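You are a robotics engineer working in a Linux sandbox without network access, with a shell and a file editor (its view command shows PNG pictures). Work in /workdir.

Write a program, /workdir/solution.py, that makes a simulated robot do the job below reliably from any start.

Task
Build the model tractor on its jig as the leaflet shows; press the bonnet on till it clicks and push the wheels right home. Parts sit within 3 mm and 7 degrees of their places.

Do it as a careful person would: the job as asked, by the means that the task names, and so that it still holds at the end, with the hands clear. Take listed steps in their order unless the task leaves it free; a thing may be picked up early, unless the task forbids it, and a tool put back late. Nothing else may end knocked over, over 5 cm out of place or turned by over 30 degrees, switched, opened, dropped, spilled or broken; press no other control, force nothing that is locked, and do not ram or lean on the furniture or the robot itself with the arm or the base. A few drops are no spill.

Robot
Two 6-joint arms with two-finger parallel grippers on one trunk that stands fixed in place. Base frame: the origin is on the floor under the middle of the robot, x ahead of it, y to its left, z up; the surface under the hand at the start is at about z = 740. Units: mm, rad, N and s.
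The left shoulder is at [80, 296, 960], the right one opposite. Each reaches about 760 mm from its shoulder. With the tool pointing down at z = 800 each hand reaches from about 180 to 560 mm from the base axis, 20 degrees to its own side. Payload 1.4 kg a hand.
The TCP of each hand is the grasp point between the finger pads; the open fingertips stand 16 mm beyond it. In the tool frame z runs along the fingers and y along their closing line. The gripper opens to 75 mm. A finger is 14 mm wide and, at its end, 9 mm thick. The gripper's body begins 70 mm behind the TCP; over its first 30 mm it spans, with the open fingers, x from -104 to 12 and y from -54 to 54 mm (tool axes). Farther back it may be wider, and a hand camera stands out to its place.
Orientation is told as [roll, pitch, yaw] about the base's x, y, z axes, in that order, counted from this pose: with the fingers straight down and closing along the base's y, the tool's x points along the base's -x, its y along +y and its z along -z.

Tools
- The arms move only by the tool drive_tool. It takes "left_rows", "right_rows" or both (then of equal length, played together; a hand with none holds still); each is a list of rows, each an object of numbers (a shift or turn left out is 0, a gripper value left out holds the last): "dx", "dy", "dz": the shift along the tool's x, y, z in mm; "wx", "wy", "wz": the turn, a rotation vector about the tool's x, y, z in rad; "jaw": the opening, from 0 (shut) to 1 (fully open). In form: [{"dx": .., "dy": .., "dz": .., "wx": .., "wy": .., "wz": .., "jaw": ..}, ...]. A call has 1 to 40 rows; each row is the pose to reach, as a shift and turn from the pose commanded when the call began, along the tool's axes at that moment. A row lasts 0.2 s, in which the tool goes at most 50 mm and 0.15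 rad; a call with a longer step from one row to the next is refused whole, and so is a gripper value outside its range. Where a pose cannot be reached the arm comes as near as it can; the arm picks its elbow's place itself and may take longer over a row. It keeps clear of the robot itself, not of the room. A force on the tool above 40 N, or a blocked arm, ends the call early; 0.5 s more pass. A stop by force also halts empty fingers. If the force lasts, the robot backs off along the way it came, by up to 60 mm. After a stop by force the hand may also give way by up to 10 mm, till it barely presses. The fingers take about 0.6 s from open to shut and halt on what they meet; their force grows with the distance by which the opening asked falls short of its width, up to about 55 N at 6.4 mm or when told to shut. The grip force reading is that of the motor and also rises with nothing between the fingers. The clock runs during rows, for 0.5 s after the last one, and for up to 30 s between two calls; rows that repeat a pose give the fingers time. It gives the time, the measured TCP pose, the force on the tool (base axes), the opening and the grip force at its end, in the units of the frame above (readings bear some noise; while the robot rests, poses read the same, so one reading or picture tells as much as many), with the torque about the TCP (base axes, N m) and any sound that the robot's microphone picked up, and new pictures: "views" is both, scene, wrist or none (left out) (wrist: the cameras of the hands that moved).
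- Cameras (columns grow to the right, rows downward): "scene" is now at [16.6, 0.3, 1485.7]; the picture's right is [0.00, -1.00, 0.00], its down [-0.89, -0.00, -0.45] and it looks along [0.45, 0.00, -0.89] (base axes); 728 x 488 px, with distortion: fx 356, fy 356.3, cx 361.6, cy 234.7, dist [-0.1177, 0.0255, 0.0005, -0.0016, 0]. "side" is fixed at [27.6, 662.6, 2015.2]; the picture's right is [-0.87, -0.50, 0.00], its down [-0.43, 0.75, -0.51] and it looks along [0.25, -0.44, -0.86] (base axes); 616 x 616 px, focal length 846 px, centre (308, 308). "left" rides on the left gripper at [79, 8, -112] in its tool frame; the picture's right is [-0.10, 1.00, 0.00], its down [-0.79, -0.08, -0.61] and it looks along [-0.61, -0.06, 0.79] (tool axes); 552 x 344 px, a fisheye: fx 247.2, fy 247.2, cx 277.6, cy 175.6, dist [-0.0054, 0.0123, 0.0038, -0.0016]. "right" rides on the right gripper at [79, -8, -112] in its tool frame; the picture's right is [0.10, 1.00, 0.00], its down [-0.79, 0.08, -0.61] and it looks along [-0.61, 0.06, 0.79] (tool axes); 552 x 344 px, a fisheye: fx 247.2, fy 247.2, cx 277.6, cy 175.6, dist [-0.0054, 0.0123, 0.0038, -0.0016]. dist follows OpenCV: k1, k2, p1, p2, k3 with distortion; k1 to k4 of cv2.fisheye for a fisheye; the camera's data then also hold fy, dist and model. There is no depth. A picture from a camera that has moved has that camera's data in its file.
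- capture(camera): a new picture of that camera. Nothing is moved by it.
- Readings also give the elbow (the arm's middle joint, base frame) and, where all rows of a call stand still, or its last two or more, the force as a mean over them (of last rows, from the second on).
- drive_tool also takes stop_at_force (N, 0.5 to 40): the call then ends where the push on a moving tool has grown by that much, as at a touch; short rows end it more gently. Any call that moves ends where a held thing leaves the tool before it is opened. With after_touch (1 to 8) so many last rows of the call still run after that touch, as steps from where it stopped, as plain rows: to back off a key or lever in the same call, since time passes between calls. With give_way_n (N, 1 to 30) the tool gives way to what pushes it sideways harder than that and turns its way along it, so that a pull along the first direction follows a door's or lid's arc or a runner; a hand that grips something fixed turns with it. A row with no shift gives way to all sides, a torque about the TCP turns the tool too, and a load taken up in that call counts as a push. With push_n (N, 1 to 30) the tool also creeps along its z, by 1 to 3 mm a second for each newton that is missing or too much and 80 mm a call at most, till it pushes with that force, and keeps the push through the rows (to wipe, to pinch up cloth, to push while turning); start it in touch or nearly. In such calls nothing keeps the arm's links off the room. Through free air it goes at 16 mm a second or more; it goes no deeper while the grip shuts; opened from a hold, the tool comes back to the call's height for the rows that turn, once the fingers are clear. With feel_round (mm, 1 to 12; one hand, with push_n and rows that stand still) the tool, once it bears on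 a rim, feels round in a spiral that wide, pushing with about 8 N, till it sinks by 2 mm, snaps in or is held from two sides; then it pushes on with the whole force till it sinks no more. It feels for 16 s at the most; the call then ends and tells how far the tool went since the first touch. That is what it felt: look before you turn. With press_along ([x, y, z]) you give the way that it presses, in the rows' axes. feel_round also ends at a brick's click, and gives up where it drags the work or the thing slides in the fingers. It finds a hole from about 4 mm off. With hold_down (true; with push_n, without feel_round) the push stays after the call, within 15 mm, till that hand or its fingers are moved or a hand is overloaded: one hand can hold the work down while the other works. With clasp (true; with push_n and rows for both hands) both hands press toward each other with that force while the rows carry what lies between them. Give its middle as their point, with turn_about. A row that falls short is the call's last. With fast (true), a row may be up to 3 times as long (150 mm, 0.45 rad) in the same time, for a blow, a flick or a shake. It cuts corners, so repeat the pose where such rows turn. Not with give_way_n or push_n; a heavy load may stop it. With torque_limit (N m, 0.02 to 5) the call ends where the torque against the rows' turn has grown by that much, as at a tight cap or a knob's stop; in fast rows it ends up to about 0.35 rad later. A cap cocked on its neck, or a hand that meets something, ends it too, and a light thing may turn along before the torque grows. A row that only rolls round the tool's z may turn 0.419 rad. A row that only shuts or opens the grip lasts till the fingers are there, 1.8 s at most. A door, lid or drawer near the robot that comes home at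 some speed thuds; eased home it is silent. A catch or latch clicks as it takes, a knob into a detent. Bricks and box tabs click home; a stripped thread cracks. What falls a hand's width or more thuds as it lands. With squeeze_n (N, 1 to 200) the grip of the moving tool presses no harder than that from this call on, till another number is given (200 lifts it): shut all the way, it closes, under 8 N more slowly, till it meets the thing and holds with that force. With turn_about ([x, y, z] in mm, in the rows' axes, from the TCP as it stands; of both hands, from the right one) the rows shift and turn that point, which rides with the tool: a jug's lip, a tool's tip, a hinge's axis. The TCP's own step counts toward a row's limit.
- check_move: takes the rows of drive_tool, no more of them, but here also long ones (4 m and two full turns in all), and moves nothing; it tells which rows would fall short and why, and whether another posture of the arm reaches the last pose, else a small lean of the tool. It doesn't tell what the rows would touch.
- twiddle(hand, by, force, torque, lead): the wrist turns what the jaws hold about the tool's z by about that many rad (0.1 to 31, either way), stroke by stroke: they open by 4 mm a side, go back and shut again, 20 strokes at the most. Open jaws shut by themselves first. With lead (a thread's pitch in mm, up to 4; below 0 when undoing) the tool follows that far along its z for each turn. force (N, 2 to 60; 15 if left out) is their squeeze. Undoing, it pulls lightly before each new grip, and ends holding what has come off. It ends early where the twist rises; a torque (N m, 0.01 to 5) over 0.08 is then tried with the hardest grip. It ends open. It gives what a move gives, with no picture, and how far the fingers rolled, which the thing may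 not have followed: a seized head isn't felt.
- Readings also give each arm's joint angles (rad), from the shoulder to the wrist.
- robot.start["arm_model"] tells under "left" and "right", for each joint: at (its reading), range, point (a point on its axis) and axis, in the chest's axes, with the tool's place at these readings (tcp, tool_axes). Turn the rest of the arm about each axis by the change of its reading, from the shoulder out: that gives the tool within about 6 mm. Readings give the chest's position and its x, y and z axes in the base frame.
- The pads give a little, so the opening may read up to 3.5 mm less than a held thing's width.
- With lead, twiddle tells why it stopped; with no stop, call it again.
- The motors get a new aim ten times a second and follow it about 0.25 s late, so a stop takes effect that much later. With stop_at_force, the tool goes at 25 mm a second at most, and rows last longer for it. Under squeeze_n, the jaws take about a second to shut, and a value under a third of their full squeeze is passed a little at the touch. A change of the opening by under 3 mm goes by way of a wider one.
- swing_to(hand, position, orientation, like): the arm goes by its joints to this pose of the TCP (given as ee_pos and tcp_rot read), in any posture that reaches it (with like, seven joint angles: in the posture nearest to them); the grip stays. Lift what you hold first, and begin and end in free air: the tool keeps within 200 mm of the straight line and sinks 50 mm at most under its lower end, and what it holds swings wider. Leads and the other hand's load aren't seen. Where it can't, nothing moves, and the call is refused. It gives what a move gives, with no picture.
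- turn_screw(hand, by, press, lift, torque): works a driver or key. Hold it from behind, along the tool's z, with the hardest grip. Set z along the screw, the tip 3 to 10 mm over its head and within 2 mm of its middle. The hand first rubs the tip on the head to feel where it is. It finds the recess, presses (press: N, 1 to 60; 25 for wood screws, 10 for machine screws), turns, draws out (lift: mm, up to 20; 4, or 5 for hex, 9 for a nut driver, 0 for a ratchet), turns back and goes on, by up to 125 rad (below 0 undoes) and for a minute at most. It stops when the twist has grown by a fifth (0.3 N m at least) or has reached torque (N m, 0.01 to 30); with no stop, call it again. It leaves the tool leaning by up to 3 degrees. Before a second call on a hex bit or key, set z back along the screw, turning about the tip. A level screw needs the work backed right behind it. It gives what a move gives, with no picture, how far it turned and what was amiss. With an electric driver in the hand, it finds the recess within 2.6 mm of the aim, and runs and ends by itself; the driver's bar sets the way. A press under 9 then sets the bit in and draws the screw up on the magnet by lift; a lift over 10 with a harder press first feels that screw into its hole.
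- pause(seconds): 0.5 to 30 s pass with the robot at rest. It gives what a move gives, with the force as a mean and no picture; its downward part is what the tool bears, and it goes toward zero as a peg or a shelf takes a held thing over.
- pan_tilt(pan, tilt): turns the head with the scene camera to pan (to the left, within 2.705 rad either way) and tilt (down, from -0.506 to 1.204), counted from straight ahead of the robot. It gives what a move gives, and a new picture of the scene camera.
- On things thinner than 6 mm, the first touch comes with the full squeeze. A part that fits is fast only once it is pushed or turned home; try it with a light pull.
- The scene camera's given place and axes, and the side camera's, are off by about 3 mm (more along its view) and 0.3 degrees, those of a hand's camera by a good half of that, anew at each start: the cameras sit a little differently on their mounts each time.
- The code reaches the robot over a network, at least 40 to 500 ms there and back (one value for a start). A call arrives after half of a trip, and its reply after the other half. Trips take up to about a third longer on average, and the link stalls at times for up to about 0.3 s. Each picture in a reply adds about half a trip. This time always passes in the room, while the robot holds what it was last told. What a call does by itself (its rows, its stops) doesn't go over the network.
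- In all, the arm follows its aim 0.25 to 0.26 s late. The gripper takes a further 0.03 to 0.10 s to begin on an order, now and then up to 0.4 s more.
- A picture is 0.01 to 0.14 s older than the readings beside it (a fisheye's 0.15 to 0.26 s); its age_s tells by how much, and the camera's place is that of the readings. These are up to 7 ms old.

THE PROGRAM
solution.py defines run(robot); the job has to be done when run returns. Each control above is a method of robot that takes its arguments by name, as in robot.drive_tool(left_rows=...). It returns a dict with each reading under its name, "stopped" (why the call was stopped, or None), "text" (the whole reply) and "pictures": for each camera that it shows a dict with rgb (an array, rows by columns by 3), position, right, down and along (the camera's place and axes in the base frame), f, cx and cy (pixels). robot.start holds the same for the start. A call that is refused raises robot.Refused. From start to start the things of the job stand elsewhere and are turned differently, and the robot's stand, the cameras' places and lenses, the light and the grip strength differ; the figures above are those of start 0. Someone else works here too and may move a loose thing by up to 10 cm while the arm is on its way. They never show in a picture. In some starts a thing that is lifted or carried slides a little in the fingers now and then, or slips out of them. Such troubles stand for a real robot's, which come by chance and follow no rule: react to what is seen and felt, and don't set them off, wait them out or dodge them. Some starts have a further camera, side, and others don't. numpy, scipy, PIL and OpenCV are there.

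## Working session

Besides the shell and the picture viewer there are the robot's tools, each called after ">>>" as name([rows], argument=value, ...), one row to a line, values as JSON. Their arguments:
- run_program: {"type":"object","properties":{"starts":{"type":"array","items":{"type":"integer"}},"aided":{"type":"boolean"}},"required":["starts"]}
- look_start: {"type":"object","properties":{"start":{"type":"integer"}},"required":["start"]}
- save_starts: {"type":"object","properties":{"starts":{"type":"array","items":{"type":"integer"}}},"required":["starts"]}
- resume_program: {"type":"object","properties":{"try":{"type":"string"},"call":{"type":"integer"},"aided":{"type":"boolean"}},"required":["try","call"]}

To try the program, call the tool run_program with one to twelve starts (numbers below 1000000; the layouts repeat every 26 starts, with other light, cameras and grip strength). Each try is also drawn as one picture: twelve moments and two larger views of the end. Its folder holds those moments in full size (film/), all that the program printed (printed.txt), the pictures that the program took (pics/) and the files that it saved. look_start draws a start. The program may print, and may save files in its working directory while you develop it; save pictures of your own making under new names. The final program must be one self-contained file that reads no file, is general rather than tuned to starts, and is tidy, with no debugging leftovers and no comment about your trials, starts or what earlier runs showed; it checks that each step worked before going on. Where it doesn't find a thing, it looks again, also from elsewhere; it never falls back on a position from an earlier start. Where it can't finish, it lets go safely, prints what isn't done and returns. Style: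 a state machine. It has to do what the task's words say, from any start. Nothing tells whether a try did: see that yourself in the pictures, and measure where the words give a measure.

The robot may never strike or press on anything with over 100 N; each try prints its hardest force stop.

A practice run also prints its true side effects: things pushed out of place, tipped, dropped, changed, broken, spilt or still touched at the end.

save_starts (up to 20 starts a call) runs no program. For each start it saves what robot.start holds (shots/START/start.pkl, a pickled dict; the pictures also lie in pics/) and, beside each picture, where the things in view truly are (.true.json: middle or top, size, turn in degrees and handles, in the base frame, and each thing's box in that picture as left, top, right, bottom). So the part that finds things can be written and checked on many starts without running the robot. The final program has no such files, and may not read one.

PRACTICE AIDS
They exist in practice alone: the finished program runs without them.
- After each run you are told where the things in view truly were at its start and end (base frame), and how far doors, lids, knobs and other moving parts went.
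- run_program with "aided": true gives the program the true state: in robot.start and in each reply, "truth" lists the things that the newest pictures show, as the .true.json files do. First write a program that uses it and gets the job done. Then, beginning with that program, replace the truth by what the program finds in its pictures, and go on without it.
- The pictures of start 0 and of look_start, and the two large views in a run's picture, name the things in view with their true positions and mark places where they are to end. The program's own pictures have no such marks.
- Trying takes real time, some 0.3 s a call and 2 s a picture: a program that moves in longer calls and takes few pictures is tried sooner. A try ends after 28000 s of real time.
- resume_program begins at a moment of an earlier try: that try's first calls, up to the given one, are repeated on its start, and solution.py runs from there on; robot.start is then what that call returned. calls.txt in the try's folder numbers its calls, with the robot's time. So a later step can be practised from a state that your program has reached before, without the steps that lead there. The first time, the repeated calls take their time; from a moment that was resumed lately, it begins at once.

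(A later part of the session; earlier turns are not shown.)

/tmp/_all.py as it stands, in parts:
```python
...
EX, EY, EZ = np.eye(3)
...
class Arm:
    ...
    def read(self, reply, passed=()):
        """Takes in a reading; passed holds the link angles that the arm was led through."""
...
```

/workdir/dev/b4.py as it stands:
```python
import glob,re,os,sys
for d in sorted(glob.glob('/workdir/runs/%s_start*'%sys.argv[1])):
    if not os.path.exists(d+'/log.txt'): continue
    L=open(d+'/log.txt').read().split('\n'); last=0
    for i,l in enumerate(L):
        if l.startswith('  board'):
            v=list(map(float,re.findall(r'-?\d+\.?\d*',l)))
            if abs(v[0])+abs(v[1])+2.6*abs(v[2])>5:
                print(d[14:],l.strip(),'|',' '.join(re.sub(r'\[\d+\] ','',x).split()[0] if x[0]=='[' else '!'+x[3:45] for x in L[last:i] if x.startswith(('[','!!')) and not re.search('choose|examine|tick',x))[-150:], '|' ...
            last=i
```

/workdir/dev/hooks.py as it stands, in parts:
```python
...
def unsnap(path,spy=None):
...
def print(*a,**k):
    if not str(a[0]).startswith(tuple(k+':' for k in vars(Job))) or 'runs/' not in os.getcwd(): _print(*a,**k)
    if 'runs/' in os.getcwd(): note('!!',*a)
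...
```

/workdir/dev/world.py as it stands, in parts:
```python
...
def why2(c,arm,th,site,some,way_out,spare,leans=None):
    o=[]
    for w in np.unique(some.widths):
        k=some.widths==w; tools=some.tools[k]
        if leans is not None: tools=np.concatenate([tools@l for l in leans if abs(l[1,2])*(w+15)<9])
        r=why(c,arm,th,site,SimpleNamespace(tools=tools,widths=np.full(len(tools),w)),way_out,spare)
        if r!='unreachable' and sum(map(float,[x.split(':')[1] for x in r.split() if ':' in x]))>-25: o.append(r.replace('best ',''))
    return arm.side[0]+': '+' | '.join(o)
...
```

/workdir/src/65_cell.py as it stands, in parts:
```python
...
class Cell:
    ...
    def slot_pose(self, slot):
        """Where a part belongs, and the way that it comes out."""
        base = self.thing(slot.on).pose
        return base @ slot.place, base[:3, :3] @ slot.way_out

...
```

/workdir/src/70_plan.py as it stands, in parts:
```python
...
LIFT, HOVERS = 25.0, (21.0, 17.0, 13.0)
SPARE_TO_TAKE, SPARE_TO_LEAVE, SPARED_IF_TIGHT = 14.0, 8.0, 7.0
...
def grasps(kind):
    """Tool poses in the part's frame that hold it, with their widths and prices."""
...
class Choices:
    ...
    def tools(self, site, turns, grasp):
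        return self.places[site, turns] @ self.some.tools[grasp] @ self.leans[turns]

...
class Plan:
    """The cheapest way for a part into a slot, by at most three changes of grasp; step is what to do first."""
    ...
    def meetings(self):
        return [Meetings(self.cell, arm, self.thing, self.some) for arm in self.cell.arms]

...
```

>>> run_program(starts=[270,271,272,273,274,275,276,277,278,279], aided=true)

```text
start 270: the program ran to its end; ended at 1477 s after 793 calls; force stops 0; side effects: none; picture: runs/044_start270/film.png
truly, at the start (base frame, mm): engine block middle [302.0, -41.0, 751.0], turned -71.0 degrees; radiator middle [315.0, 181.0, 760.0], turned -32.0 degrees; exhaust stack middle [525.0, 110.0, 776.0], turned -90.0 degrees; steering wheel middle [410.0, 327.0, 746.0], turned 25.0 degrees; tractor seat middle [494.0, 182.0, 769.0], turned -108.0 degrees; mudguard middle [568.0, -54.0, 759.0], turned -103.0 degrees; big rear wheel middle [390.0, -240.0, 791.0], turned -90.0 degrees; small front wheel middle [605.0, -185.0, 774.0], turned -90.0 degrees; mudguard middle [504.0, -200.0, 759.0], turned 166.0 degrees; big rear wheel middle [490.0, -300.0, 791.0], turned -90.0 degrees; small front wheel middle [605.0, -280.0, 774.0], turned -90.0 degrees; bonnet middle [410.0, 158.0, 766.0], turned -55.0 degrees; tractor chassis middle [470.0, -50.0, 816.0], turned -90.0 degrees; tractor kit board middle [505.0, -50.0, 769.0], turned -90.0 degrees
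truly, at the end (base frame, mm): engine block middle [471.0, -10.0, 811.0], turned 90.0 degrees; radiator middle [470.0, 31.0, 816.0], turned -90.0 degrees; exhaust stack middle [469.0, 12.0, 870.0], turned -138.0 degrees; steering wheel middle [470.0, -66.0, 850.0], turned -90.0 degrees; tractor seat middle [471.0, -106.0, 833.0], turned -90.0 degrees; mudguard middle [508.0, -104.0, 829.0], turned -90.0 degrees; big rear wheel middle [424.0, -105.0, 800.0], turned -89.0 degrees; small front wheel middle [511.0, 21.0, 782.0], turned -90.0 degrees; mudguard middle [434.0, -105.0, 829.0], turned 90.0 degrees; big rear wheel middle [518.0, -104.0, 800.0], turned -90.0 degrees; small front wheel middle [429.0, 20.0, 782.0], turned -90.0 degrees; bonnet middle [470.0, -5.0, 838.0], turned -89.0 degrees
the tractor is built
rss 357 cpu 181

start 271: the program ran to its end; ended at 1310 s after 715 calls; force stops 0; side effects: none; picture: runs/044_start271/film.png
truly, at the start (base frame, mm): engine block middle [253.0, 255.0, 765.0], turned -34.0 degrees; radiator middle [342.0, 443.0, 760.0], turned -31.0 degrees; exhaust stack middle [425.0, 260.0, 776.0], turned -90.0 degrees; steering wheel middle [474.0, 367.0, 756.0], turned -38.0 degrees; tractor seat middle [539.0, 350.0, 769.0], turned -156.0 degrees; mudguard middle [479.0, 151.0, 759.0], turned -164.0 degrees; big rear wheel middle [290.0, -90.0, 791.0], turned -90.0 degrees; small front wheel middle [505.0, -35.0, 774.0], turned -90.0 degrees; mudguard middle [230.0, 103.0, 756.0], turned -108.0 degrees; big rear wheel middle [390.0, -150.0, 791.0], turned -90.0 degrees; small front wheel middle [505.0, -130.0, 774.0], turned -90.0 degrees; bonnet middle [345.0, 346.0, 766.0], turned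 -74.0 degrees; tractor chassis middle [370.0, 100.0, 816.0], turned -90.0 degrees; tractor kit board middle [405.0, 100.0, 769.0], turned -90.0 degrees
truly, at the end (base frame, mm): engine block middle [370.0, 140.0, 811.0], turned 90.0 degrees; radiator middle [370.0, 181.0, 816.0], turned -90.0 degrees; exhaust stack middle [369.0, 162.0, 870.0], turned -102.0 degrees; steering wheel middle [370.0, 84.0, 850.0], turned -92.0 degrees; tractor seat middle [371.0, 44.0, 833.0], turned -90.0 degrees; mudguard middle [408.0, 46.0, 829.0], turned -90.0 degrees; big rear wheel middle [324.0, 45.0, 800.0], turned -90.0 degrees; small front wheel middle [412.0, 171.0, 782.0], turned 90.0 degrees; mudguard middle [334.0, 45.0, 829.0], turned 90.0 degrees; big rear wheel middle [418.0, 46.0, 800.0], turned 92.0 degrees; small front wheel middle [329.0, 170.0, 782.0], turned 91.0 degrees; bonnet middle [370.0, 145.0, 838.0], turned -90.0 degrees; tractor chassis middle [371.0, 100.0, 816.0], turned -90.0 degrees
the front wheel has left the left hand
the tractor is built
rss 352 cpu 166

start 272: the program ran to its end; ended at 1409 s after 726 calls; force stops 0; side effects: none; picture: runs/044_start272/film.png
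truly, at the start (base frame, mm): engine block middle [496.0, 246.0, 765.0], turned 114.0 degrees; radiator middle [392.0, 350.0, 752.0], turned 17.0 degrees; exhaust stack middle [475.0, 160.0, 776.0], turned -90.0 degrees; steering wheel middle [452.0, 379.0, 746.0], turned 19.0 degrees; tractor seat middle [609.0, 234.0, 769.0], turned 81.0 degrees; mudguard middle [311.0, 249.0, 759.0], turned 92.0 degrees; big rear wheel middle [340.0, -190.0, 791.0], turned -90.0 degrees; small front wheel middle [555.0, -135.0, 774.0], turned -90.0 degrees; mudguard middle [497.0, -135.0, 759.0], turned -167.0 degrees; big rear wheel middle [440.0, -250.0, 791.0], turned -90.0 degrees; small front wheel middle [555.0, -230.0, 774.0], turned -90.0 degrees; bonnet middle [414.0, 230.0, 766.0], turned 34.0 degrees; tractor chassis middle [420.0, 0.0, 816.0], turned -90.0 degrees; tractor kit board middle [455.0, 0.0, 769.0], turned -90.0 degrees
truly, at the end (base frame, mm): engine block middle [421.0, 40.0, 811.0], turned 91.0 degrees; radiator middle [420.0, 81.0, 816.0], turned -90.0 degrees; exhaust stack middle [422.0, 62.0, 870.0], turned 49.0 degrees; steering wheel middle [421.0, -16.0, 850.0], turned -79.0 degrees; tractor seat middle [421.0, -56.0, 833.0], turned -88.0 degrees; mudguard middle [458.0, -54.0, 829.0], turned -90.0 degrees; big rear wheel middle [374.0, -55.0, 800.0], turned -90.0 degrees; small front wheel middle [380.0, 70.0, 782.0], turned -90.0 degrees; mudguard middle [384.0, -55.0, 829.0], turned 90.0 degrees; big rear wheel middle [468.0, -54.0, 800.0], turned -90.0 degrees; small front wheel middle [461.0, 71.0, 782.0], turned -90.0 degrees; bonnet middle [420.0, 45.0, 838.0], turned -90.0 degrees
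the tractor is built
rss 350 cpu 164

start 273: the program ran to its end; ended at 1491 s after 735 calls; force stops 0; side effects: none; picture: runs/044_start273/film.png
truly, at the start (base frame, mm): engine block middle [479.0, 327.0, 761.0], turned 59.0 degrees; radiator middle [349.0, 183.0, 770.0], turned 176.0 degrees; exhaust stack middle [525.0, 160.0, 776.0], turned -90.0 degrees; steering wheel middle [573.0, 176.0, 756.0], turned 20.0 degrees; tractor seat middle [565.0, 119.0, 769.0], turned 150.0 degrees; mudguard middle [348.0, 7.0, 759.0], turned 112.0 degrees; big rear wheel middle [390.0, -190.0, 791.0], turned -90.0 degrees; small front wheel middle [605.0, -135.0, 774.0], turned -90.0 degrees; mudguard middle [563.0, 323.0, 757.0], turned -78.0 degrees; big rear wheel middle [490.0, -250.0, 791.0], turned -90.0 degrees; small front wheel middle [605.0, -230.0, 774.0], turned -90.0 degrees; bonnet middle [472.0, 157.0, 766.0], turned 107.0 degrees
truly, at the end (base frame, mm): engine block middle [470.0, 40.0, 811.0], turned -90.0 degrees; radiator middle [470.0, 81.0, 816.0], turned 90.0 degrees; exhaust stack middle [471.0, 62.0, 870.0], turned -179.0 degrees; steering wheel middle [471.0, -16.0, 850.0], turned -86.0 degrees; tractor seat middle [471.0, -57.0, 833.0], turned -90.0 degrees; mudguard middle [508.0, -55.0, 829.0], turned -90.0 degrees; big rear wheel middle [424.0, -55.0, 800.0], turned -89.0 degrees; small front wheel middle [429.0, 70.0, 782.0], turned -89.0 degrees; mudguard middle [434.0, -55.0, 829.0], turned 90.0 degrees; big rear wheel middle [518.0, -55.0, 800.0], turned 90.0 degrees; small front wheel middle [511.0, 70.0, 782.0], turned -90.0 degrees; bonnet middle [470.0, 45.0, 838.0], turned -89.0 degrees
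the tractor is built
rss 351 cpu 164

start 274: the program ran to its end; ended at 1229 s after 651 calls; force stops 0; side effects: none; picture: runs/044_start274/film.png
truly, at the start (base frame, mm): engine block middle [504.0, 332.0, 761.0], turned 127.0 degrees; radiator middle [408.0, 248.0, 770.0], turned 177.0 degrees; exhaust stack middle [475.0, 160.0, 776.0], turned -90.0 degrees; steering wheel middle [530.0, 246.0, 756.0], turned -151.0 degrees; tractor seat middle [393.0, 335.0, 759.0], turned -148.0 degrees; mudguard middle [531.0, 169.0, 759.0], turned 12.0 degrees; big rear wheel middle [340.0, -190.0, 791.0], turned -90.0 degrees; small front wheel middle [555.0, -135.0, 774.0], turned -90.0 degrees; mudguard middle [307.0, 95.0, 759.0], turned 120.0 degrees; big rear wheel middle [440.0, -250.0, 791.0], turned -90.0 degrees; small front wheel middle [555.0, -230.0, 774.0], turned -90.0 degrees; bonnet middle [394.0, 165.0, 766.0], turned 25.0 degrees; tractor chassis middle [420.0, 0.0, 816.0], turned -90.0 degrees; tractor kit board middle [455.0, 0.0, 769.0], turned -90.0 degrees
truly, at the end (base frame, mm): engine block middle [420.0, 40.0, 811.0], turned 90.0 degrees; radiator middle [420.0, 80.0, 816.0], turned 90.0 degrees; exhaust stack middle [419.0, 62.0, 870.0], turned -146.0 degrees; steering wheel middle [421.0, -16.0, 850.0], turned 151.0 degrees; tractor seat middle [421.0, -57.0, 833.0], turned -90.0 degrees; mudguard middle [384.0, -55.0, 829.0], turned 90.0 degrees; big rear wheel middle [374.0, -56.0, 800.0], turned -90.0 degrees; small front wheel middle [461.0, 70.0, 782.0], turned -90.0 degrees; mudguard middle [457.0, -55.0, 829.0], turned -90.0 degrees; big rear wheel middle [468.0, -55.0, 800.0], turned -90.0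 degrees; small front wheel middle [379.0, 70.0, 782.0], turned -90.0 degrees; bonnet middle [420.0, 45.0, 838.0], turned -90.0 degrees
the tractor is built
rss 346 cpu 163

start 275: the program ran to its end; ended at 1571 s after 735 calls; force stops 0; side effects: none; picture: runs/044_start275/film.png
truly, at the start (base frame, mm): engine block middle [328.0, 305.0, 755.0], turned 91.0 degrees; radiator middle [522.0, 346.0, 770.0], turned -35.0 degrees; exhaust stack middle [525.0, 210.0, 776.0], turned -90.0 degrees; steering wheel middle [476.0, 368.0, 747.0], turned 164.0 degrees; tractor seat middle [571.0, 290.0, 769.0], turned -178.0 degrees; mudguard middle [593.0, 102.0, 759.0], turned 88.0 degrees; big rear wheel middle [390.0, -140.0, 791.0], turned -90.0 degrees; small front wheel middle [605.0, -85.0, 774.0], turned -90.0 degrees; mudguard middle [526.0, -91.0, 759.0], turned 42.0 degrees; big rear wheel middle [490.0, -200.0, 791.0], turned -90.0 degrees; small front wheel middle [605.0, -180.0, 774.0], turned -90.0 degrees; bonnet middle [455.0, 256.0, 766.0], turned -90.0 degrees; tractor chassis middle [470.0, 50.0, 816.0], turned -90.0 degrees; tractor kit board middle [505.0, 50.0, 769.0], turned -90.0 degrees
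truly, at the end (base frame, mm): engine block middle [471.0, 90.0, 811.0], turned 91.0 degrees; radiator middle [470.0, 131.0, 816.0], turned -90.0 degrees; exhaust stack middle [471.0, 112.0, 870.0], turned -101.0 degrees; steering wheel middle [471.0, 34.0, 850.0], turned -87.0 degrees; tractor seat middle [471.0, -6.0, 833.0], turned -89.0 degrees; mudguard middle [434.0, -5.0, 829.0], turned 90.0 degrees; big rear wheel middle [424.0, -5.0, 800.0], turned -90.0 degrees; small front wheel middle [511.0, 121.0, 782.0], turned -90.0 degrees; mudguard middle [508.0, -4.0, 829.0], turned -90.0 degrees; big rear wheel middle [518.0, -4.0, 800.0], turned -90.0 degrees; small front wheel middle [429.0, 120.0, 782.0], turned -90.0 degrees; bonnet middle [470.0, 95.0, 838.0], turned -90.0 degrees
the tractor is built
rss 357 cpu 159

start 276: the program ran to its end; ended at 1600 s after 716 calls; force stops 0; side effects: none; picture: runs/044_start276/film.png
truly, at the start (base frame, mm): engine block middle [314.0, 93.0, 751.0], turned 93.0 degrees; radiator middle [401.0, 291.0, 770.0], turned 135.0 degrees; exhaust stack middle [525.0, 160.0, 776.0], turned -90.0 degrees; steering wheel middle [512.0, 298.0, 756.0], turned -128.0 degrees; tractor seat middle [432.0, 363.0, 759.0], turned 109.0 degrees; mudguard middle [500.0, -149.0, 759.0], turned 165.0 degrees; big rear wheel middle [390.0, -190.0, 791.0], turned -90.0 degrees; small front wheel middle [605.0, -135.0, 774.0], turned -90.0 degrees; mudguard middle [353.0, -8.0, 759.0], turned 0.0 degrees; big rear wheel middle [490.0, -250.0, 791.0], turned -90.0 degrees; small front wheel middle [605.0, -230.0, 774.0], turned -90.0 degrees; bonnet middle [455.0, 206.0, 766.0], turned -90.0 degrees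; tractor chassis middle [470.0, 0.0, 816.0], turned -90.0 degrees; tractor kit board middle [505.0, 0.0, 769.0], turned -90.0 degrees
truly, at the end (base frame, mm): engine block middle [470.0, 40.0, 811.0], turned -90.0 degrees; radiator middle [470.0, 81.0, 816.0], turned 90.0 degrees; exhaust stack middle [471.0, 62.0, 870.0], turned 56.0 degrees; steering wheel middle [470.0, -16.0, 850.0], turned 150.0 degrees; tractor seat middle [471.0, -57.0, 833.0], turned -89.0 degrees; mudguard middle [434.0, -55.0, 829.0], turned 90.0 degrees; big rear wheel middle [424.0, -56.0, 800.0], turned -90.0 degrees; small front wheel middle [511.0, 70.0, 782.0], turned 90.0 degrees; mudguard middle [507.0, -55.0, 829.0], turned -90.0 degrees; big rear wheel middle [518.0, -55.0, 800.0], turned 90.0 degrees; small front wheel middle [429.0, 69.0, 782.0], turned -90.0 degrees; bonnet middle [470.0, 45.0, 838.0], turned -90.0 degrees
the tractor is built
rss 358 cpu 160

start 277: the program ran to its end; ended at 1496 s after 774 calls; force stops 0; side effects: none; picture: runs/044_start277/film.png
truly, at the start (base frame, mm): engine block middle [354.0, 124.0, 765.0], turned -1.0 degrees; radiator middle [388.0, 287.0, 770.0], turned -73.0 degrees; exhaust stack middle [525.0, 260.0, 776.0], turned -90.0 degrees; steering wheel middle [548.0, 420.0, 747.0], turned -176.0 degrees; tractor seat middle [373.0, 404.0, 769.0], turned 86.0 degrees; mudguard middle [631.0, 139.0, 759.0], turned 176.0 degrees; big rear wheel middle [390.0, -90.0, 791.0], turned -90.0 degrees; small front wheel middle [605.0, -35.0, 774.0], turned -90.0 degrees; mudguard middle [542.0, -184.0, 759.0], turned -143.0 degrees; big rear wheel middle [490.0, -150.0, 791.0], turned -90.0 degrees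; small front wheel middle [605.0, -130.0, 774.0], turned -90.0 degrees; bonnet middle [455.0, 306.0, 766.0], turned -90.0 degrees; tractor chassis middle [470.0, 100.0, 816.0], turned -90.0 degrees; tractor kit board middle [505.0, 100.0, 769.0], turned -90.0 degrees
truly, at the end (base frame, mm): engine block middle [470.0, 140.0, 811.0], turned -90.0 degrees; radiator middle [469.0, 181.0, 816.0], turned -90.0 degrees; exhaust stack middle [469.0, 162.0, 870.0], turned 79.0 degrees; steering wheel middle [470.0, 84.0, 850.0], turned 152.0 degrees; tractor seat middle [471.0, 43.0, 833.0], turned -90.0 degrees; mudguard middle [507.0, 45.0, 829.0], turned -90.0 degrees; big rear wheel middle [424.0, 44.0, 800.0], turned -90.0 degrees; small front wheel middle [427.0, 169.0, 782.0], turned -90.0 degrees; mudguard middle [434.0, 44.0, 829.0], turned 90.0 degrees; big rear wheel middle [518.0, 45.0, 800.0], turned 90.0 degrees; small front wheel middle [511.0, 170.0, 782.0], turned -90.0 degrees; bonnet middle [470.0, 145.0, 838.0], turned -90.0 degrees
the tractor is built
rss 356 cpu 193

start 278: the program ran to its end; ended at 1356 s after 542 calls; force stops 0; side effects: none; picture: runs/044_start278/film.png
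truly, at the start (base frame, mm): engine block middle [396.0, 139.0, 765.0], turned 112.0 degrees; radiator middle [381.0, 222.0, 760.0], turned 138.0 degrees; exhaust stack middle [575.0, 210.0, 776.0], turned -90.0 degrees; steering wheel middle [565.0, 327.0, 756.0], turned 83.0 degrees; tractor seat middle [489.0, 351.0, 769.0], turned -26.0 degrees; mudguard middle [683.0, 255.0, 759.0], turned -74.0 degrees; big rear wheel middle [440.0, -140.0, 791.0], turned -90.0 degrees; small front wheel middle [655.0, -85.0, 774.0], turned -90.0 degrees; mudguard middle [408.0, 32.0, 759.0], turned 122.0 degrees; big rear wheel middle [540.0, -200.0, 791.0], turned -90.0 degrees; small front wheel middle [655.0, -180.0, 774.0], turned -90.0 degrees; bonnet middle [505.0, 256.0, 766.0], turned -90.0 degrees
truly, at the end (base frame, mm): engine block middle [520.0, 90.0, 811.0], turned 90.0 degrees; radiator middle [520.0, 131.0, 816.0], turned 90.0 degrees; exhaust stack middle [521.0, 112.0, 870.0], turned -76.0 degrees; steering wheel middle [521.0, 34.0, 850.0], turned 32.0 degrees; tractor seat middle [521.0, -6.0, 833.0], turned -90.0 degrees; mudguard middle [484.0, -5.0, 829.0], turned 90.0 degrees; big rear wheel middle [440.0, -140.0, 791.0], turned -90.0 degrees; small front wheel middle [655.0, -85.0, 774.0], turned -90.0 degrees; mudguard middle [557.0, -5.0, 829.0], turned -90.0 degrees; big rear wheel middle [540.0, -200.0, 791.0], turned -90.0 degrees; small front wheel middle [655.0, -180.0, 774.0], turned -90.0 degrees; bonnet middle [520.0, 95.0, 838.0], turned -89.0 degrees
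not done: front wheel, right; front wheel, left; rear wheel, right; rear wheel, left
rss 323 cpu 1051

start 279: the program ran to its end; ended at 1538 s after 765 calls; force stops 0; side effects: none; picture: runs/044_start279/film.png
truly, at the start (base frame, mm): engine block middle [299.0, 189.0, 765.0], turned 159.0 degrees; radiator middle [333.0, 20.0, 770.0], turned -16.0 degrees; exhaust stack middle [475.0, 110.0, 776.0], turned -90.0 degrees; steering wheel middle [513.0, 190.0, 756.0], turned 12.0 degrees; tractor seat middle [266.0, -11.0, 759.0], turned 146.0 degrees; mudguard middle [499.0, -222.0, 759.0], turned -155.0 degrees; big rear wheel middle [340.0, -240.0, 791.0], turned -90.0 degrees; small front wheel middle [555.0, -185.0, 774.0], turned -90.0 degrees; mudguard middle [539.0, 3.0, 759.0], turned -166.0 degrees; big rear wheel middle [440.0, -300.0, 791.0], turned -90.0 degrees; small front wheel middle [555.0, -280.0, 774.0], turned -90.0 degrees; bonnet middle [405.0, 156.0, 766.0], turned -90.0 degrees
truly, at the end (base frame, mm): engine block middle [427.0, -9.0, 811.0], turned 90.0 degrees; radiator middle [427.0, 32.0, 816.0], turned -90.0 degrees; exhaust stack middle [428.0, 13.0, 870.0], turned -93.0 degrees; steering wheel middle [427.0, -65.0, 850.0], turned -91.0 degrees; tractor seat middle [426.0, -105.0, 833.0], turned -90.0 degrees; mudguard middle [463.0, -104.0, 829.0], turned -90.0 degrees; big rear wheel middle [380.0, -104.0, 800.0], turned -90.0 degrees; small front wheel middle [386.0, 21.0, 782.0], turned 90.0 degrees; mudguard middle [390.0, -104.0, 829.0], turned 90.0 degrees; big rear wheel middle [474.0, -104.0, 800.0], turned -90.0 degrees; small front wheel middle [468.0, 21.0, 782.0], turned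 -90.0 degrees; bonnet middle [427.0, -4.0, 838.0], turned -90.0 degrees; tractor chassis middle [427.0, -49.0, 816.0], turned -90.0 degrees
the front wheel is not right home
the tractor is built
rss 368 cpu 190
```

```bash
cd /workdir; grep -n -A60 'choose front wheel, right' runs/044_start278/log.txt | cut -c1-170 | head -70; grep -c . runs/044_start278/log.txt; ls runs/044_start278/snap* | tail -30
```

```text
242:[471] choose front wheel, right
243-  board [0.2 0.1] -0.01
244-    (choose: cpu 60 real 82)
245-[480] examine front wheel, right
246-  identify front wheel front wheel q0.68 e0.77 (135.6 -135.1 23.4|90.0 -0.8 -0.3)
247-    (plan: cpu 29 real 32)
248-[486] make_room front wheel, right
249-!! make_room: no grasp takes the front wheel to its place
250-    (make_room: cpu 93 real 127)
251-[486] recover front wheel, right
252:[486] choose front wheel, right
253-  board [0.2 0.1] -0.01
254-    (choose: cpu 64 real 107)
255-[489] examine front wheel, right
256-  identify front wheel front wheel q0.66 e0.74 (135.2 -135.0 23.6|90.0 0.7 0.2)
257-    (plan: cpu 37 real 46)
258-[497] make_room front wheel, right
259-!! make_room: no grasp takes the front wheel to its place
260-    (make_room: cpu 102 real 167)
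261-[497] recover front wheel, right
262:[497] choose front wheel, right
263-  board [0.2 0.1] -0.01
264-    (choose: cpu 55 real 98)
265-[500] examine front wheel, right
266-  identify front wheel front wheel q0.65 e0.72 (135.3 -135.0 23.4|90.0 -0.1 -0.0)
267-    (plan: cpu 31 real 38)
268-[508] make_room front wheel, right
269-!! make_room: no grasp takes the front wheel to its place
270-    (make_room: cpu 91 real 99)
271-[508] recover front wheel, right
272:[508] choose front wheel, right
273-  board [0.1 0.1] -0.00
274-    (choose: cpu 57 real 69)
275-[511] examine front wheel, right
276-  identify front wheel front wheel q0.70 e0.71 (135.2 -135.0 23.5|90.0 -0.4 -0.1)
277-    (plan: cpu 28 real 28)
278-[519] make_room front wheel, right
279-!! make_room: no grasp takes the front wheel to its place
280-    (make_room: cpu 85 real 85)
281-[519] recover front wheel, right
282:[519] choose front wheel, right
283-  board [0.1 0.1] -0.00
284-    (choose: cpu 53 real 66)
285-[522] examine front wheel, right
286-  identify front wheel front wheel q0.70 e0.77 (135.1 -135.0 23.6|90.0 0.1 0.2)
287-    (plan: cpu 28 real 28)
288-[530] make_room front wheel, right
289-!! make_room: no grasp takes the front wheel to its place
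290-    (make_room: cpu 84 real 84)
291-[530] recover front wheel, right
292:[530] choose front wheel, right
293-  board [0.1 0.1] -0.01
294-    (choose: cpu 55 real 67)
295-[533] examine front wheel, right
296-  identify front wheel front wheel q0.70 e0.74 (135.3 -135.1 23.5|90.1 -0.7 -0.3)
297-    (plan: cpu 28 real 28)
298-[540] give_up front wheel, right
299-[540] finish front wheel, right
300-!! not done: front wheel, right; front wheel, left; rear wheel, right; rear wheel, left
301-!! rss 323 cpu 1051
301
runs/044_start278/snap_0480_examine.pkl
runs/044_start278/snap_0486_choose.pkl
runs/044_start278/snap_0486_make_room.pkl
runs/044_start278/snap_0486_plan.pkl
runs/044_start278/snap_0486_recover.pkl
runs/044_start278/snap_0489_examine.pkl
runs/044_start278/snap_0497_choose.pkl
runs/044_start278/snap_0497_make_room.pkl
runs/044_start278/snap_0497_plan.pkl
runs/044_start278/snap_0497_recover.pkl
runs/044_start278/snap_0500_examine.pkl
runs/044_start278/snap_0508_choose.pkl
runs/044_start278/snap_0508_make_room.pkl
runs/044_start278/snap_0508_plan.pkl
runs/044_start278/snap_0508_recover.pkl
runs/044_start278/snap_0511_examine.pkl
runs/044_start278/snap_0519_choose.pkl
runs/044_start278/snap_0519_make_room.pkl
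runs/044_start278/snap_0519_plan.pkl
runs/044_start278/snap_0519_recover.pkl
runs/044_start278/snap_0522_examine.pkl
runs/044_start278/snap_0530_choose.pkl
runs/044_start278/snap_0530_make_room.pkl
runs/044_start278/snap_0530_plan.pkl
runs/044_start278/snap_0530_recover.pkl
runs/044_start278/snap_0533_examine.pkl
runs/044_start278/snap_0540_finish.pkl
runs/044_start278/snap_0540_give_up.pkl
runs/044_start278/snap_0540_plan.pkl
runs/044_start278/snap_0542_end.pkl
```

```bash
cd /workdir && grep '^!!' runs/044_start*/log.txt | cut -c1-150 | grep -v 'is built'; python3 dev/b4.py '044_start*' 2>&1 | tail -20
```

```text
runs/044_start270/log.txt:!! push_home: the left arm cannot go that way
runs/044_start270/log.txt:!! rss 357 cpu 181
runs/044_start271/log.txt:!! the front wheel has left the left hand
runs/044_start271/log.txt:!! insert: the left hand was stopped in row 13 (left hand): the held thing left the tool; the commanded pose is now the meas
runs/044_start271/log.txt:!! check: no hand can look at the tractor
runs/044_start271/log.txt:!! check: the front wheel is not in its slot
runs/044_start271/log.txt:!! rss 352 cpu 166
runs/044_start272/log.txt:!! rss 350 cpu 164
runs/044_start273/log.txt:!! enter: the left arm cannot go that way
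runs/044_start273/log.txt:!! rss 351 cpu 164
runs/044_start274/log.txt:!! rss 346 cpu 163
runs/044_start275/log.txt:!! push_home: the chassis is not where it was
runs/044_start275/log.txt:!! rss 357 cpu 159
runs/044_start276/log.txt:!! take: the steering wheel is not where it was
runs/044_start276/log.txt:!! rss 358 cpu 160
runs/044_start277/log.txt:!! take: the steering wheel is not where it was
runs/044_start277/log.txt:!! examine: the mudguard is not where it seemed to be
runs/044_start277/log.txt:!! rss 356 cpu 193
runs/044_start278/log.txt:!! take: the left hand does not get to its place
runs/044_start278/log.txt:!! make_room: no grasp takes the front wheel to its place
runs/044_start278/log.txt:!! make_room: no grasp takes the front wheel to its place
runs/044_start278/log.txt:!! make_room: no grasp takes the front wheel to its place
runs/044_start278/log.txt:!! make_room: no grasp takes the front wheel to its place
runs/044_start278/log.txt:!! make_room: no grasp takes the front wheel to its place
runs/044_start278/log.txt:!! not done: front wheel, right; front wheel, left; rear wheel, right; rear wheel, left
runs/044_start278/log.txt:!! rss 323 cpu 1051
runs/044_start279/log.txt:!! the front wheel is not right home
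runs/044_start279/log.txt:!! rss 368 cpu 190
```

```bash
cd /workdir && cat dev/world.py; cat dev/b11.py; for r in runs/0{33,34,37,38,39}_start*; do s=${r##*start}; l=$((s%26)); if [ $l = 18 -o $l = 25 ]; then echo $r $l; grep -A6 -e 'choose front wheel' -e 'choose rear wheel' $r/log.txt | grep -e plan | cut -c1-120; fi; done; sed -n 1,94p src/60_arm.py
```

```text
exec(open('/workdir/dev/lib.py').read())
import inspect
def use(*fs):
    for f in fs: exec(compile(open('/workdir/dev/'+f).read(),f,'exec'),inspect.stack()[1].frame.f_globals)
use('hooks.py')
def fake_cell(s):
    st=pickle.load(open(f'/workdir/shots/{s}/start.pkl','rb')); c=Cell(SimpleNamespace(start=st)); B=board_true(s); c.set_board(B)
    for a in c.arms: a.q=a.home.copy()
    c.things=[c.chassis]
    for t in truths(s%26):
        if t['name'] in NAMES and 'chassis' not in t['name']: c.things.append(Thing(*from_truth(t,B)))
    return c
def closeup(v,target,span,bodies=(),others=(),px=440,g=0.7,text=''):
    z=np.asarray(target,float)-v.eye; dist=norm(z); z=unit(z); x=unit(np.cross(z,EZ if z[2]>-0.97 else EX)); R=np.stack([x,np.cross(z,x),z],1); f=px*dist/span; q=(np.arange(px)-px/2+0.5)/f
    uv=v.lens.project(np.stack([*np.meshgrid(q,q),np.ones((px,px))],-1)@R.T@v.cam[:3,:3]).astype(np.float32)
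    im=gam(cv2.remap(v.rgb,uv,None,cv2.INTER_LANCZOS4)[:,:,::-1].copy(),g)
    for k,(sh,T) in enumerate(bodies):
        E=sh.edges; eye=apply(inv(T),v.eye); d=E.p-eye; a,b=(E.n1*unit(d)).sum(1),(E.n2*unit(d)).sum(1)
        i=np.nonzero((a*b<0)|(E.sharp&(np.maximum(a,b)<-0.12)))[0]; i=i[v.sees(apply(T,E.p[i]),[o for o in others if o[0] is not sh])]; i=i[sh.hits(eye,unit(d[i]))[0]>size(d[i])-0.8]
        cc=(apply(T,E.p[i])-v.eye)@R
        for p in cc[:,:2]/cc[:,2:]*f+px/2-0.5: cv2.circle(im,(int(p[0]*8),int(p[1]*8)),7,[(0,255,0),(255,0,255),(0,255,255),(255,128,0)][k%4],-1,cv2.LINE_AA,3)
    cv2.putText(im,text or '%.0f'%dist,(5,15),0,0.45,(0,255,255)); return im
def out(ims,cols=3,f='a'): mont(ims,f'/workdir/v/{f}.png',cols,1)
def surveys(run='020'):
    return {int(f.split('start')[1].split('/')[0]):unsnap(f) for f in sorted(glob.glob(f'/workdir/runs/{run}_start*/snap*survey.pkl'))}
def relocated(run='020'):
    S=surveys(run); f=f'/workdir/dev/cams{run}.pkl'
    if not os.path.exists(f):
        D={}
        for s,c in S.items():
            for a in c.arms:
                vs=[(i,v) for i,v in enumerate(c.views) if v.arm is a and v.trust==1]; k=Calibration(a.chain,a.mount,c.board)
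                for (i,v),(q,sl,cam,w) in zip(vs,a.calibration.samples):
                    r=locate_camera(v.rgb,v.lens,k.camera(q,sl)[0],k.spread(q,sl))
                    if r: k.learn(q,sl,*r); D[s,i]=k.camera(q,sl)[0]
                D[s,a.side]=(k.terms,k.doubt,k.samples,k.rest)
        pickle.dump(D,open(f,'wb'))
    D=pickle.load(open(f,'rb'))
    for s,c in S.items():
        for a in c.arms: k=a.calibration; k.terms,k.doubt,k.samples,k.rest=D[s,a.side]
        for v in c.views+[c.head_view]: v.balance=white_balance(v.rgb,np.ones(3))
        v.cam=Grid(v.rgb,v.lens).settle(shifted(v.cam,-5*EZ),(3,2.5,2,2,1.5,1.5,1.5,1.2,1.2))[0]; v.eye=v.cam[:3,3]
        for i,v in enumerate(c.views):
            if (s,i) in D: M=D[s,i]@inv(v.cam); v.cam=D[s,i]; v.eye=v.cam[:3,3]; n=0 if v.arm.side=='left' else 9; v.robot=[(sh,M@T if n<=j<n+9 else T) for j,(sh,T) in enumerate(v.robot)]
            else: v.trust=0.05
    return S
def versus(kind,T,tr,B):
    c=apply(T,CENTRE[kind])-(np.array(tr['centre'])-B[:3,3]); tilt=np.degrees(np.arccos(np.clip(T[2,2],-1,1))); yaw=np.degrees(np.arctan2(-T[1,1],-T[0,1]))
    per={'engine':180,'radiator':180,'steering wheel':120,'exhaust':1e-3}.get(kind,360)
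    return c,tilt-tr.get('tilt',0),(yaw-tr['yaw']+per/2)%per-per/2
def loose(c): return [(t,tr) for t,tr in zip(c.things[1:],[t for t in c.truth if t['name'] in NAMES and 'chassis' not in t['name']])]
def outline(im,lens,cam,bodies,col=(0,255,0),s=1.0,off=(0,0)):
    for sh,T in bodies:
        for v,_ in sh.solids:
            p=apply(inv(cam)@T,v)
            if p[:,2].min()<5: continue
            uv=((lens.project(p)-off+0.5)*s-0.5)
            cv2.polylines(im,[(cv2.convexHull(uv.astype(np.float32))*8).astype(np.int32)],True,col,1,cv2.LINE_AA,3)
def job_of(run,start,name='end'):
    return unsnap(f'/workdir/runs/{run}_start{start}/snap_*{name}.pkl')[0]
def why(c,arm,th,site,some,way_out,spare,over=8):
    tools=((site@symmetries(th.kind))[:,None]@some.tools).reshape(-1,4,4); op=np.tile(open_for(some.widths,spare),len(symmetries(th.kind))); w=np.tile(some.widths,len(symmetries(th.kind)))
    k=tools[:,2,2]<0.2; tools,op,w=tools[k],op[k],w[k]
    k=arm.chain.ik(c.board@tools)[1]>-0.05; tools,op,w=tools[k],op[k],w[k]
    if not len(tools): return 'unreachable'
    ends=np.stack([tools,backed(tools),shifted(tools,way_out),shifted(tools,-over*unit(way_out))]); links,m=arm.links_for(ends,1)
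    bulk=corners(arm.limbs(links[:3],ends[:3])+[(PALM_HULL,ends[:3])]); whole=np.concatenate([bulk,corners(hand_bodies(ends[:3],op)[:2])],-2); ob=Obstacles(c.bodies(th))
    x,y,z=np.moveaxis(whole,-1,0)
    D=dict(reach=(m.min(0)-0.025)*100,tip=ground_distance(corners(hand_bodies(tools,op,FINGER,PALM))).min(-1)+2,bulk=ground_distance(bulk).min((0,2))-1,furn=furniture_distance(whole).min((0,2))+1,trunk=arm.trunk_room(links[[1,2]],op).min(0)-3,
      obst=np.min([ob.distance(hand_bodies(p,op),12.0) for p in (tools,backed(tools,20),backed(tools),shifted(tools,way_out))],0)-0.5)
    A=np.array(list(D.values())); ok=(A>=0).all(0); i=np.minimum(A,0).sum(0).argmax() if not ok.any() else A.min(0).argmax()
    return f'{ok.sum()}/{len(tools)} best w{w[i]:.0f} z{np.round(tools[i,:3,2],1)} '+' '.join(f'{k}:{v[i]:.1f}' for k,v in D.items() if v[i]<0)
def why2(c,arm,th,site,some,way_out,spare,leans=None):
    o=[]
    for w in np.unique(some.widths):
        k=some.widths==w; tools=some.tools[k]
        if leans is not None: tools=np.concatenate([tools@l for l in leans if abs(l[1,2])*(w+15)<9])
        r=why(c,arm,th,site,SimpleNamespace(tools=tools,widths=np.full(len(tools),w)),way_out,spare)
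        if r!='unreachable' and sum(map(float,[x.split(':')[1] for x in r.split() if ':' in x]))>-25: o.append(r.replace('best ',''))
    return arm.side[0]+': '+' | '.join(o)
def built(s,n):
    c=fake_cell(s)
    for t in c.things[1:]:
        if t.kind not in HOLDERS: t.place=set_down(t.shape,t.place) if beyond_mat(t.middle)>30 or beyond_mat(t.middle)<-30 else t.place
    for sl in SLOTS[:n]:
        t=[t for t in c.things if t.kind==sl.kind and not t.slot][0]; t.slot=sl; t.place=c.slot_pose(sl)[0]
    return c
exec(open('/workdir/dev/world.py').read())
import io,contextlib
P=PINCHES['mudguard']
msgs=[]
def note(*a): msgs.append(' '.join(map(str,a)))
for s in map(int,sys.argv[1:]):
    o=[]
    for n in (6,7):
      for extra in (0,6):
        PINCHES['mudguard']=[(a,b,w,p+extra*(w==63.8)) for a,b,w,p in P]; grasps.cache_clear()
        c=built(s,n); best=None
        for th in c.loose():
            if th.kind=='mudguard':
                msgs.clear(); p=Plan(c,th,SLOTS[n])
                if best is None or p.price<best[0]: best=(p.price,msgs[-1] if msgs else '',p.step and p.step.width)
        o.append('%.1f %s w%s'%(best[0],''.join(x[0] for x in best[1].split()[2:]),best[2]))
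    print(s,' | '.join(o))
runs/033_start25 25
  plan 10.1 take/right hand_over/right insert/left
  plan 10.4 take/right hand_over/right insert/left
  plan 10.1 take/right hand_over/right insert/left
  plan 1.0 take/right insert/right
  plan 2.0 take/right insert/right
  plan 2.0 take/right insert/right
  plan 1.1 take/right insert/right
runs/034_start122 18
  plan 10.5 take/right hand_over/right hand_over/left hand_over/right insert/left
  plan 10.9 take/right hand_over/right hand_over/left hand_over/right insert/left
  plan 10.5 take/right hand_over/right hand_over/left hand_over/right insert/left
  plan 1.0 take/right insert/right
  plan 1.1 take/right insert/right
  plan 1.1 take/right insert/right
  plan 1.1 take/right insert/right
runs/037_start174 18
  plan 10.3 take/right hand_over/right hand_over/left hand_over/right insert/left
  plan 10.7 take/right hand_over/right hand_over/left hand_over/right insert/left
  plan 1.0 take/right insert/right
  plan 1.2 take/right insert/right
  plan 1.2 take/right insert/right
  plan 1.3 take/right insert/right
runs/037_start181 25
runs/038_start200 18
  plan 10.6 take/right hand_over/right hand_over/left hand_over/right insert/left
  plan 11.0 take/right hand_over/right hand_over/left hand_over/right insert/left
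  plan 2.0 take/right insert/right
  plan 1.2 take/right insert/right
  plan 1.2 take/right insert/right
  plan 2.2 take/right insert/right
runs/038_start207 25
  plan 4.8 take/right hand_over/right insert/left
  plan 4.8 take/right hand_over/right insert/left
  plan 0.5 take/right insert/right
  plan 1.9 take/right insert/right
  plan 1.9 take/right insert/right
  plan 1.0 take/right insert/right
# ----------------------------------------------------------------------------------------------
# One arm. Its joints are soft and have friction and backlash, so a command has to lead the wanted
# angle by a lag that depends on the way that the joint goes. "Links" are angles past the backlash.
# ----------------------------------------------------------------------------------------------
FULL_OPENING = 75.0
LEVERS = np.array([450, 450, 380, 230, 200, 110])


class Setback(Exception):
    """A step could not be done as planned."""


class NoWay(Setback):
    """A move was not begun, since the arm could not have made it."""


def effort(change):
    """About how far (mm) the hand sweeps in a change of the joint angles."""
    return size(change * LEVERS)


class Arm:
    FRICTION = np.array([9.0, 21.0, 16.0, 17.0, 15.0, 15.0]) * 1e-3
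    SAG = np.array([0.0, -3.0, -5.0, 1.0, 0.0, 0.0]) * 1e-3
    STIFFNESS = np.array([80.0, 80.0, 80.0, 15.0, 6.0, 5.0]) * 1e3

    def __init__(self, start, side):
        self.side, self.sign = side, 1 if side == 'left' else -1
        self.chain = Chain(start, side)
        self.command = read_pose(start, side)
        self.mount = self.read_mount = inv(self.command) @ camera_pose(start['pictures'][side])
        self.lens = Lens(start['pictures'][side])
        home = spin(EZ, 16 * self.sign, (300, 370 * self.sign, 1110)) @ spin(EY, -30) @ pose(R=TOOL_DOWN)
        self.home = self.chain.ik(home)[0]
        self.calibration = Calibration(self.chain, self.mount, pose())
        self.q = self.chain.ik(self.command)[0]
        self.slack, self.trail, self.letdowns, self.aim, self.retreat = np.zeros(6), [self.home], [], None, None
        self.lags = np.array([self.SAG, self.SAG + self.FRICTION, self.SAG - self.FRICTION])
        self.opening, self.stopped_at = start[side + '_gripper_width'], None

    @property
    def links(self):
        return self.q - self.calibration.backlash * self.slack

    @property
    def tool(self):
        return self.tool_at(self.links)

    def tool_at(self, links):
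        return self.calibration.camera(links, 0)[0] @ inv(self.mount)

    def limbs(self, links, tools):
        """Balls that stand for the forearm and the wrist behind true tool poses."""
        read, axes, points = self.chain.frames(links)
        elbow, wrist, motor = points[..., 2, :], points[..., 3, :], points[..., 4, :] + 22 * axes[..., 4, :]
        return [(LIMB, tools @ inv(read) @ pose(p)) for p in [*np.linspace(elbow, wrist, 5), motor]]

    def bodies(self, links=None, opening=None, finger=FINGER_HULL, palm=PALM_HULL):
        links = self.links if links is None else links
        tools = self.tool_at(links)
        return self.limbs(links, tools) + hand_bodies(tools, self.opening if opening is None else opening, finger, palm)

    def trunk_room(self, links, opening=None):
        """How much nearer the arm may come to the trunk, both as it reads and as it truly is."""
        read, opening = self.chain.fk(links), self.opening if opening is None else opening
        pts = outline_points(self.limbs(links, read)[2:] + hand_bodies(read, opening))
        true = apply(inv(self.calibration.from_base) @ self.tool_at(links) @ inv(read), pts)
        return np.minimum(trunk_distance(pts) - 10, trunk_distance(true) - 2).min(-1)

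    def links_for(self, tools, rounds=3):
        """Link angles for true tool poses in the board frame, and their margins (rad)."""
        links, margin = self.chain.ik(inv(self.calibration.from_base) @ tools)
        links, margin, tools = links.reshape(-1, 6), np.reshape(margin, -1), np.asarray(tools)
        near = np.nonzero(margin > -0.15)[0]
        for _ in range(rounds if len(near) else 0):
            error = self.chain.fk(links[near]) @ inv(self.tool_at(links[near]))
            links[near], margin[near] = self.chain.ik(error @ tools.reshape(-1, 4, 4)[near])
        return links.reshape(tools.shape[:-2] + (6,)), margin.reshape(tools.shape[:-2])

    def links_along(self, tools):
        """Link angles for the poses of a move; with a joint at its end, the tool turns rather than leave its way."""
        reached = tools
        for _ in range(6):
            links, margin = self.links_for(pose(tools[..., :3, 3], reached[..., :3, :3]))
            if margin.min() > 0.015:
                break
            links = np.clip(links, self.chain.lo + 0.02, self.chain.hi - 0.02)
            reached = self.tool_at(links)
        return links

    def dislike(self, tools):
        """A price for tool poses like those at which a step has failed."""
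        return sum(2.5 * np.exp(-(distance / 40) ** 2 - (angle / 25) ** 2)
                   for distance, angle in (apart(tools, tool) for tool in self.letdowns))
```

```bash
cd /workdir && cat > dev/d1.py <<'EOF'
exec(open('/workdir/dev/world.py').read())
job,_=unsnap('/workdir/runs/044_start278/snap_0486_plan.pkl'); c=job.cell; th=job.part; sl=job.todo[0]
some=grasps(th.kind); place,way=c.slot_pose(sl)
for arm in c.arms:
    print('fit',why2(c,arm,th,place,some,way*(sl.depth+13),SPARE_TO_LEAVE))
    print('pick',why2(c,arm,th,th.place,some,EZ*LIFT,SPARE_TO_TAKE))
t0=time.time(); p=Plan(c,th,sl); print(p.price,time.time()-t0)
for a in (0,1):
    f=p.fits[a].least[0]; k=np.nonzero(np.isfinite(f))[0]; print('fits',a,[(int(some.widths[i]),np.round(some.tools[i][:3,2],2).tolist(),round(float(f[i]),1)) for i in k][:10])
    f=p.entry[a]; k=np.nonzero(np.isfinite(f))[0]; print('entry',a,len(k),sorted({int(some.widths[i]) for i in k}),f.min())
print([len(m.held_out) for m in p.meetings],[m.exact.mean() for m in p.meetings])
EOF
OMP_NUM_THREADS=1 timeout 500 python3 -u dev/d1.py | cat
```

```text
fit l: 0/2170 w12 z[ 0.  -0.9 -0.3] reach:-2.4 bulk:-0.9 obst:-5.0 | 16/768 w47 z[ 0.3 -0.8 -0.5] 
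pick l: 0/652 w47 z[ 0.8 -0.3 -0.5] obst:-5.4
fit r: 0/570 w12 z[-0.   0.9 -0.3] bulk:-14.7 obst:-6.5 | 0/996 w47 z[ 0.9  0.  -0.5] obst:-3.8
pick r: 56/1044 w47 z[ 0.6 -0.  -0.8] 
inf 33.0295684337616
fits 0 [(47, [-0.17, 0.0, -0.98], 1.2), (47, [-0.26, 0.0, -0.97], 0.6), (47, [-0.34, 0.0, -0.94], 8.1), (47, [-0.34, 0.0, 0.94], 8.1), (47, [-0.26, 0.0, 0.97], 0.6), (47, [-0.17, 0.0, 0.98], 1.2), (47, [0.17, 0.0, 0.98], 1.2), (47, [0.26, 0.0, 0.97], 0.6), (47, [0.34, 0.0, 0.94], 8.1), (47, [0.34, 0.0, -0.94], 8.1)]
entry 0 0 [] inf
fits 1 []
entry 1 20 [47] 0.02783846858829637
[230, 213] [np.float64(0.255967776816609), np.float64(0.26282006920415224)]
```

```bash
cd /workdir && cat > dev/d2.py <<'EOF'
exec(open('/workdir/dev/world.py').read())
job,_=unsnap('/workdir/runs/044_start278/snap_0486_plan.pkl'); c=job.cell; th=job.part; sl=job.todo[0]
n=[0]; old=Plan.solve
def solve(self,ch):
    n[0]+=1; r=old(self,ch)
    if n[0]%100==0 or r:
        print(n[0],ch,r and r[0],[ (int((m.exact&np.isfinite(m.prices)).sum()), int((~m.exact).sum()), float(np.where(m.exact,m.prices,np.inf).min())) for m in self.meetings] if ch else '')
    return r
Plan.solve=solve
t0=time.time(); p=Plan(c,th,sl); print(p.price,time.time()-t0, p.meetings[0].prices.shape)
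for i in range(1500):
    if p.solve(3): break
EOF
OMP_NUM_THREADS=1 timeout 500 python3 -u dev/d2.py | cat
```

```text
1 0 inf 
20 2 inf [(0, 1402112, inf), (0, 1399088, inf)]
100 3 None [(0, 1402112, inf), (865, 1383088, 3.463641881942749)]
200 3 None [(510, 1398912, 3.4219367504119873), (1120, 1375888, 3.463641881942749)]
300 3 None [(1402, 1395562, 3.3739993572235107), (1976, 1369288, 3.418623208999634)]
400 3 None [(2156, 1390612, 3.3739993572235107), (1976, 1369088, 3.418623208999634)]
500 3 None [(2863, 1385712, 3.3739993572235107), (1976, 1368688, 3.418623208999634)]
600 3 None [(3574, 1380762, 3.3739993572235107), (1976, 1368488, 3.418623208999634)]
700 3 None [(4131, 1377162, 3.3739993572235107), (2072, 1363488, 3.418623208999634)]
inf 30.012863397598267 (340, 5440)
800 3 None [(5042, 1372262, 3.3739993572235107), (2080, 1363088, 3.418623208999634)]
900 3 None [(5793, 1367312, 3.3739993572235107), (2080, 1362888, 3.418623208999634)]
1000 3 None [(6582, 1362412, 3.3739993572235107), (2086, 1362488, 3.418623208999634)]
1100 3 None [(8100, 1357462, 3.3739993572235107), (2090, 1362288, 3.418623208999634)]
1200 3 None [(9121, 1353012, 3.3739993572235107), (2154, 1361438, 3.408538818359375)]
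1300 3 None [(9792, 1350112, 3.3739993572235107), (2583, 1357688, 3.408538818359375)]
1400 3 None [(10569, 1346312, 3.3739993572235107), (3210, 1353788, 3.4022045135498047)]
1500 3 None [(11244, 1341562, 3.3739993572235107), (3248, 1353088, 3.4022045135498047)]
1600 3 None [(12103, 1336612, 3.3739993572235107), (3256, 1352888, 3.4022045135498047)]
1700 3 None [(12937, 1331662, 3.3739993572235107), (3272, 1352688, 3.4022045135498047)]
1800 3 None [(13933, 1326812, 3.3739993572235107), (3296, 1352538, 3.4022045135498047)]
1900 3 None [(14638, 1322562, 3.3739993572235107), (3310, 1351788, 3.4022045135498047)]
2000 3 None [(15396, 1318112, 3.3739993572235107), (3330, 1351088, 3.4022045135498047)]
2100 3 None [(15846, 1314512, 3.3739993572235107), (3372, 1349388, 3.4022045135498047)]
2200 3 None [(16577, 1311112, 3.3739993572235107), (3545, 1344488, 3.4022045135498047)]
```

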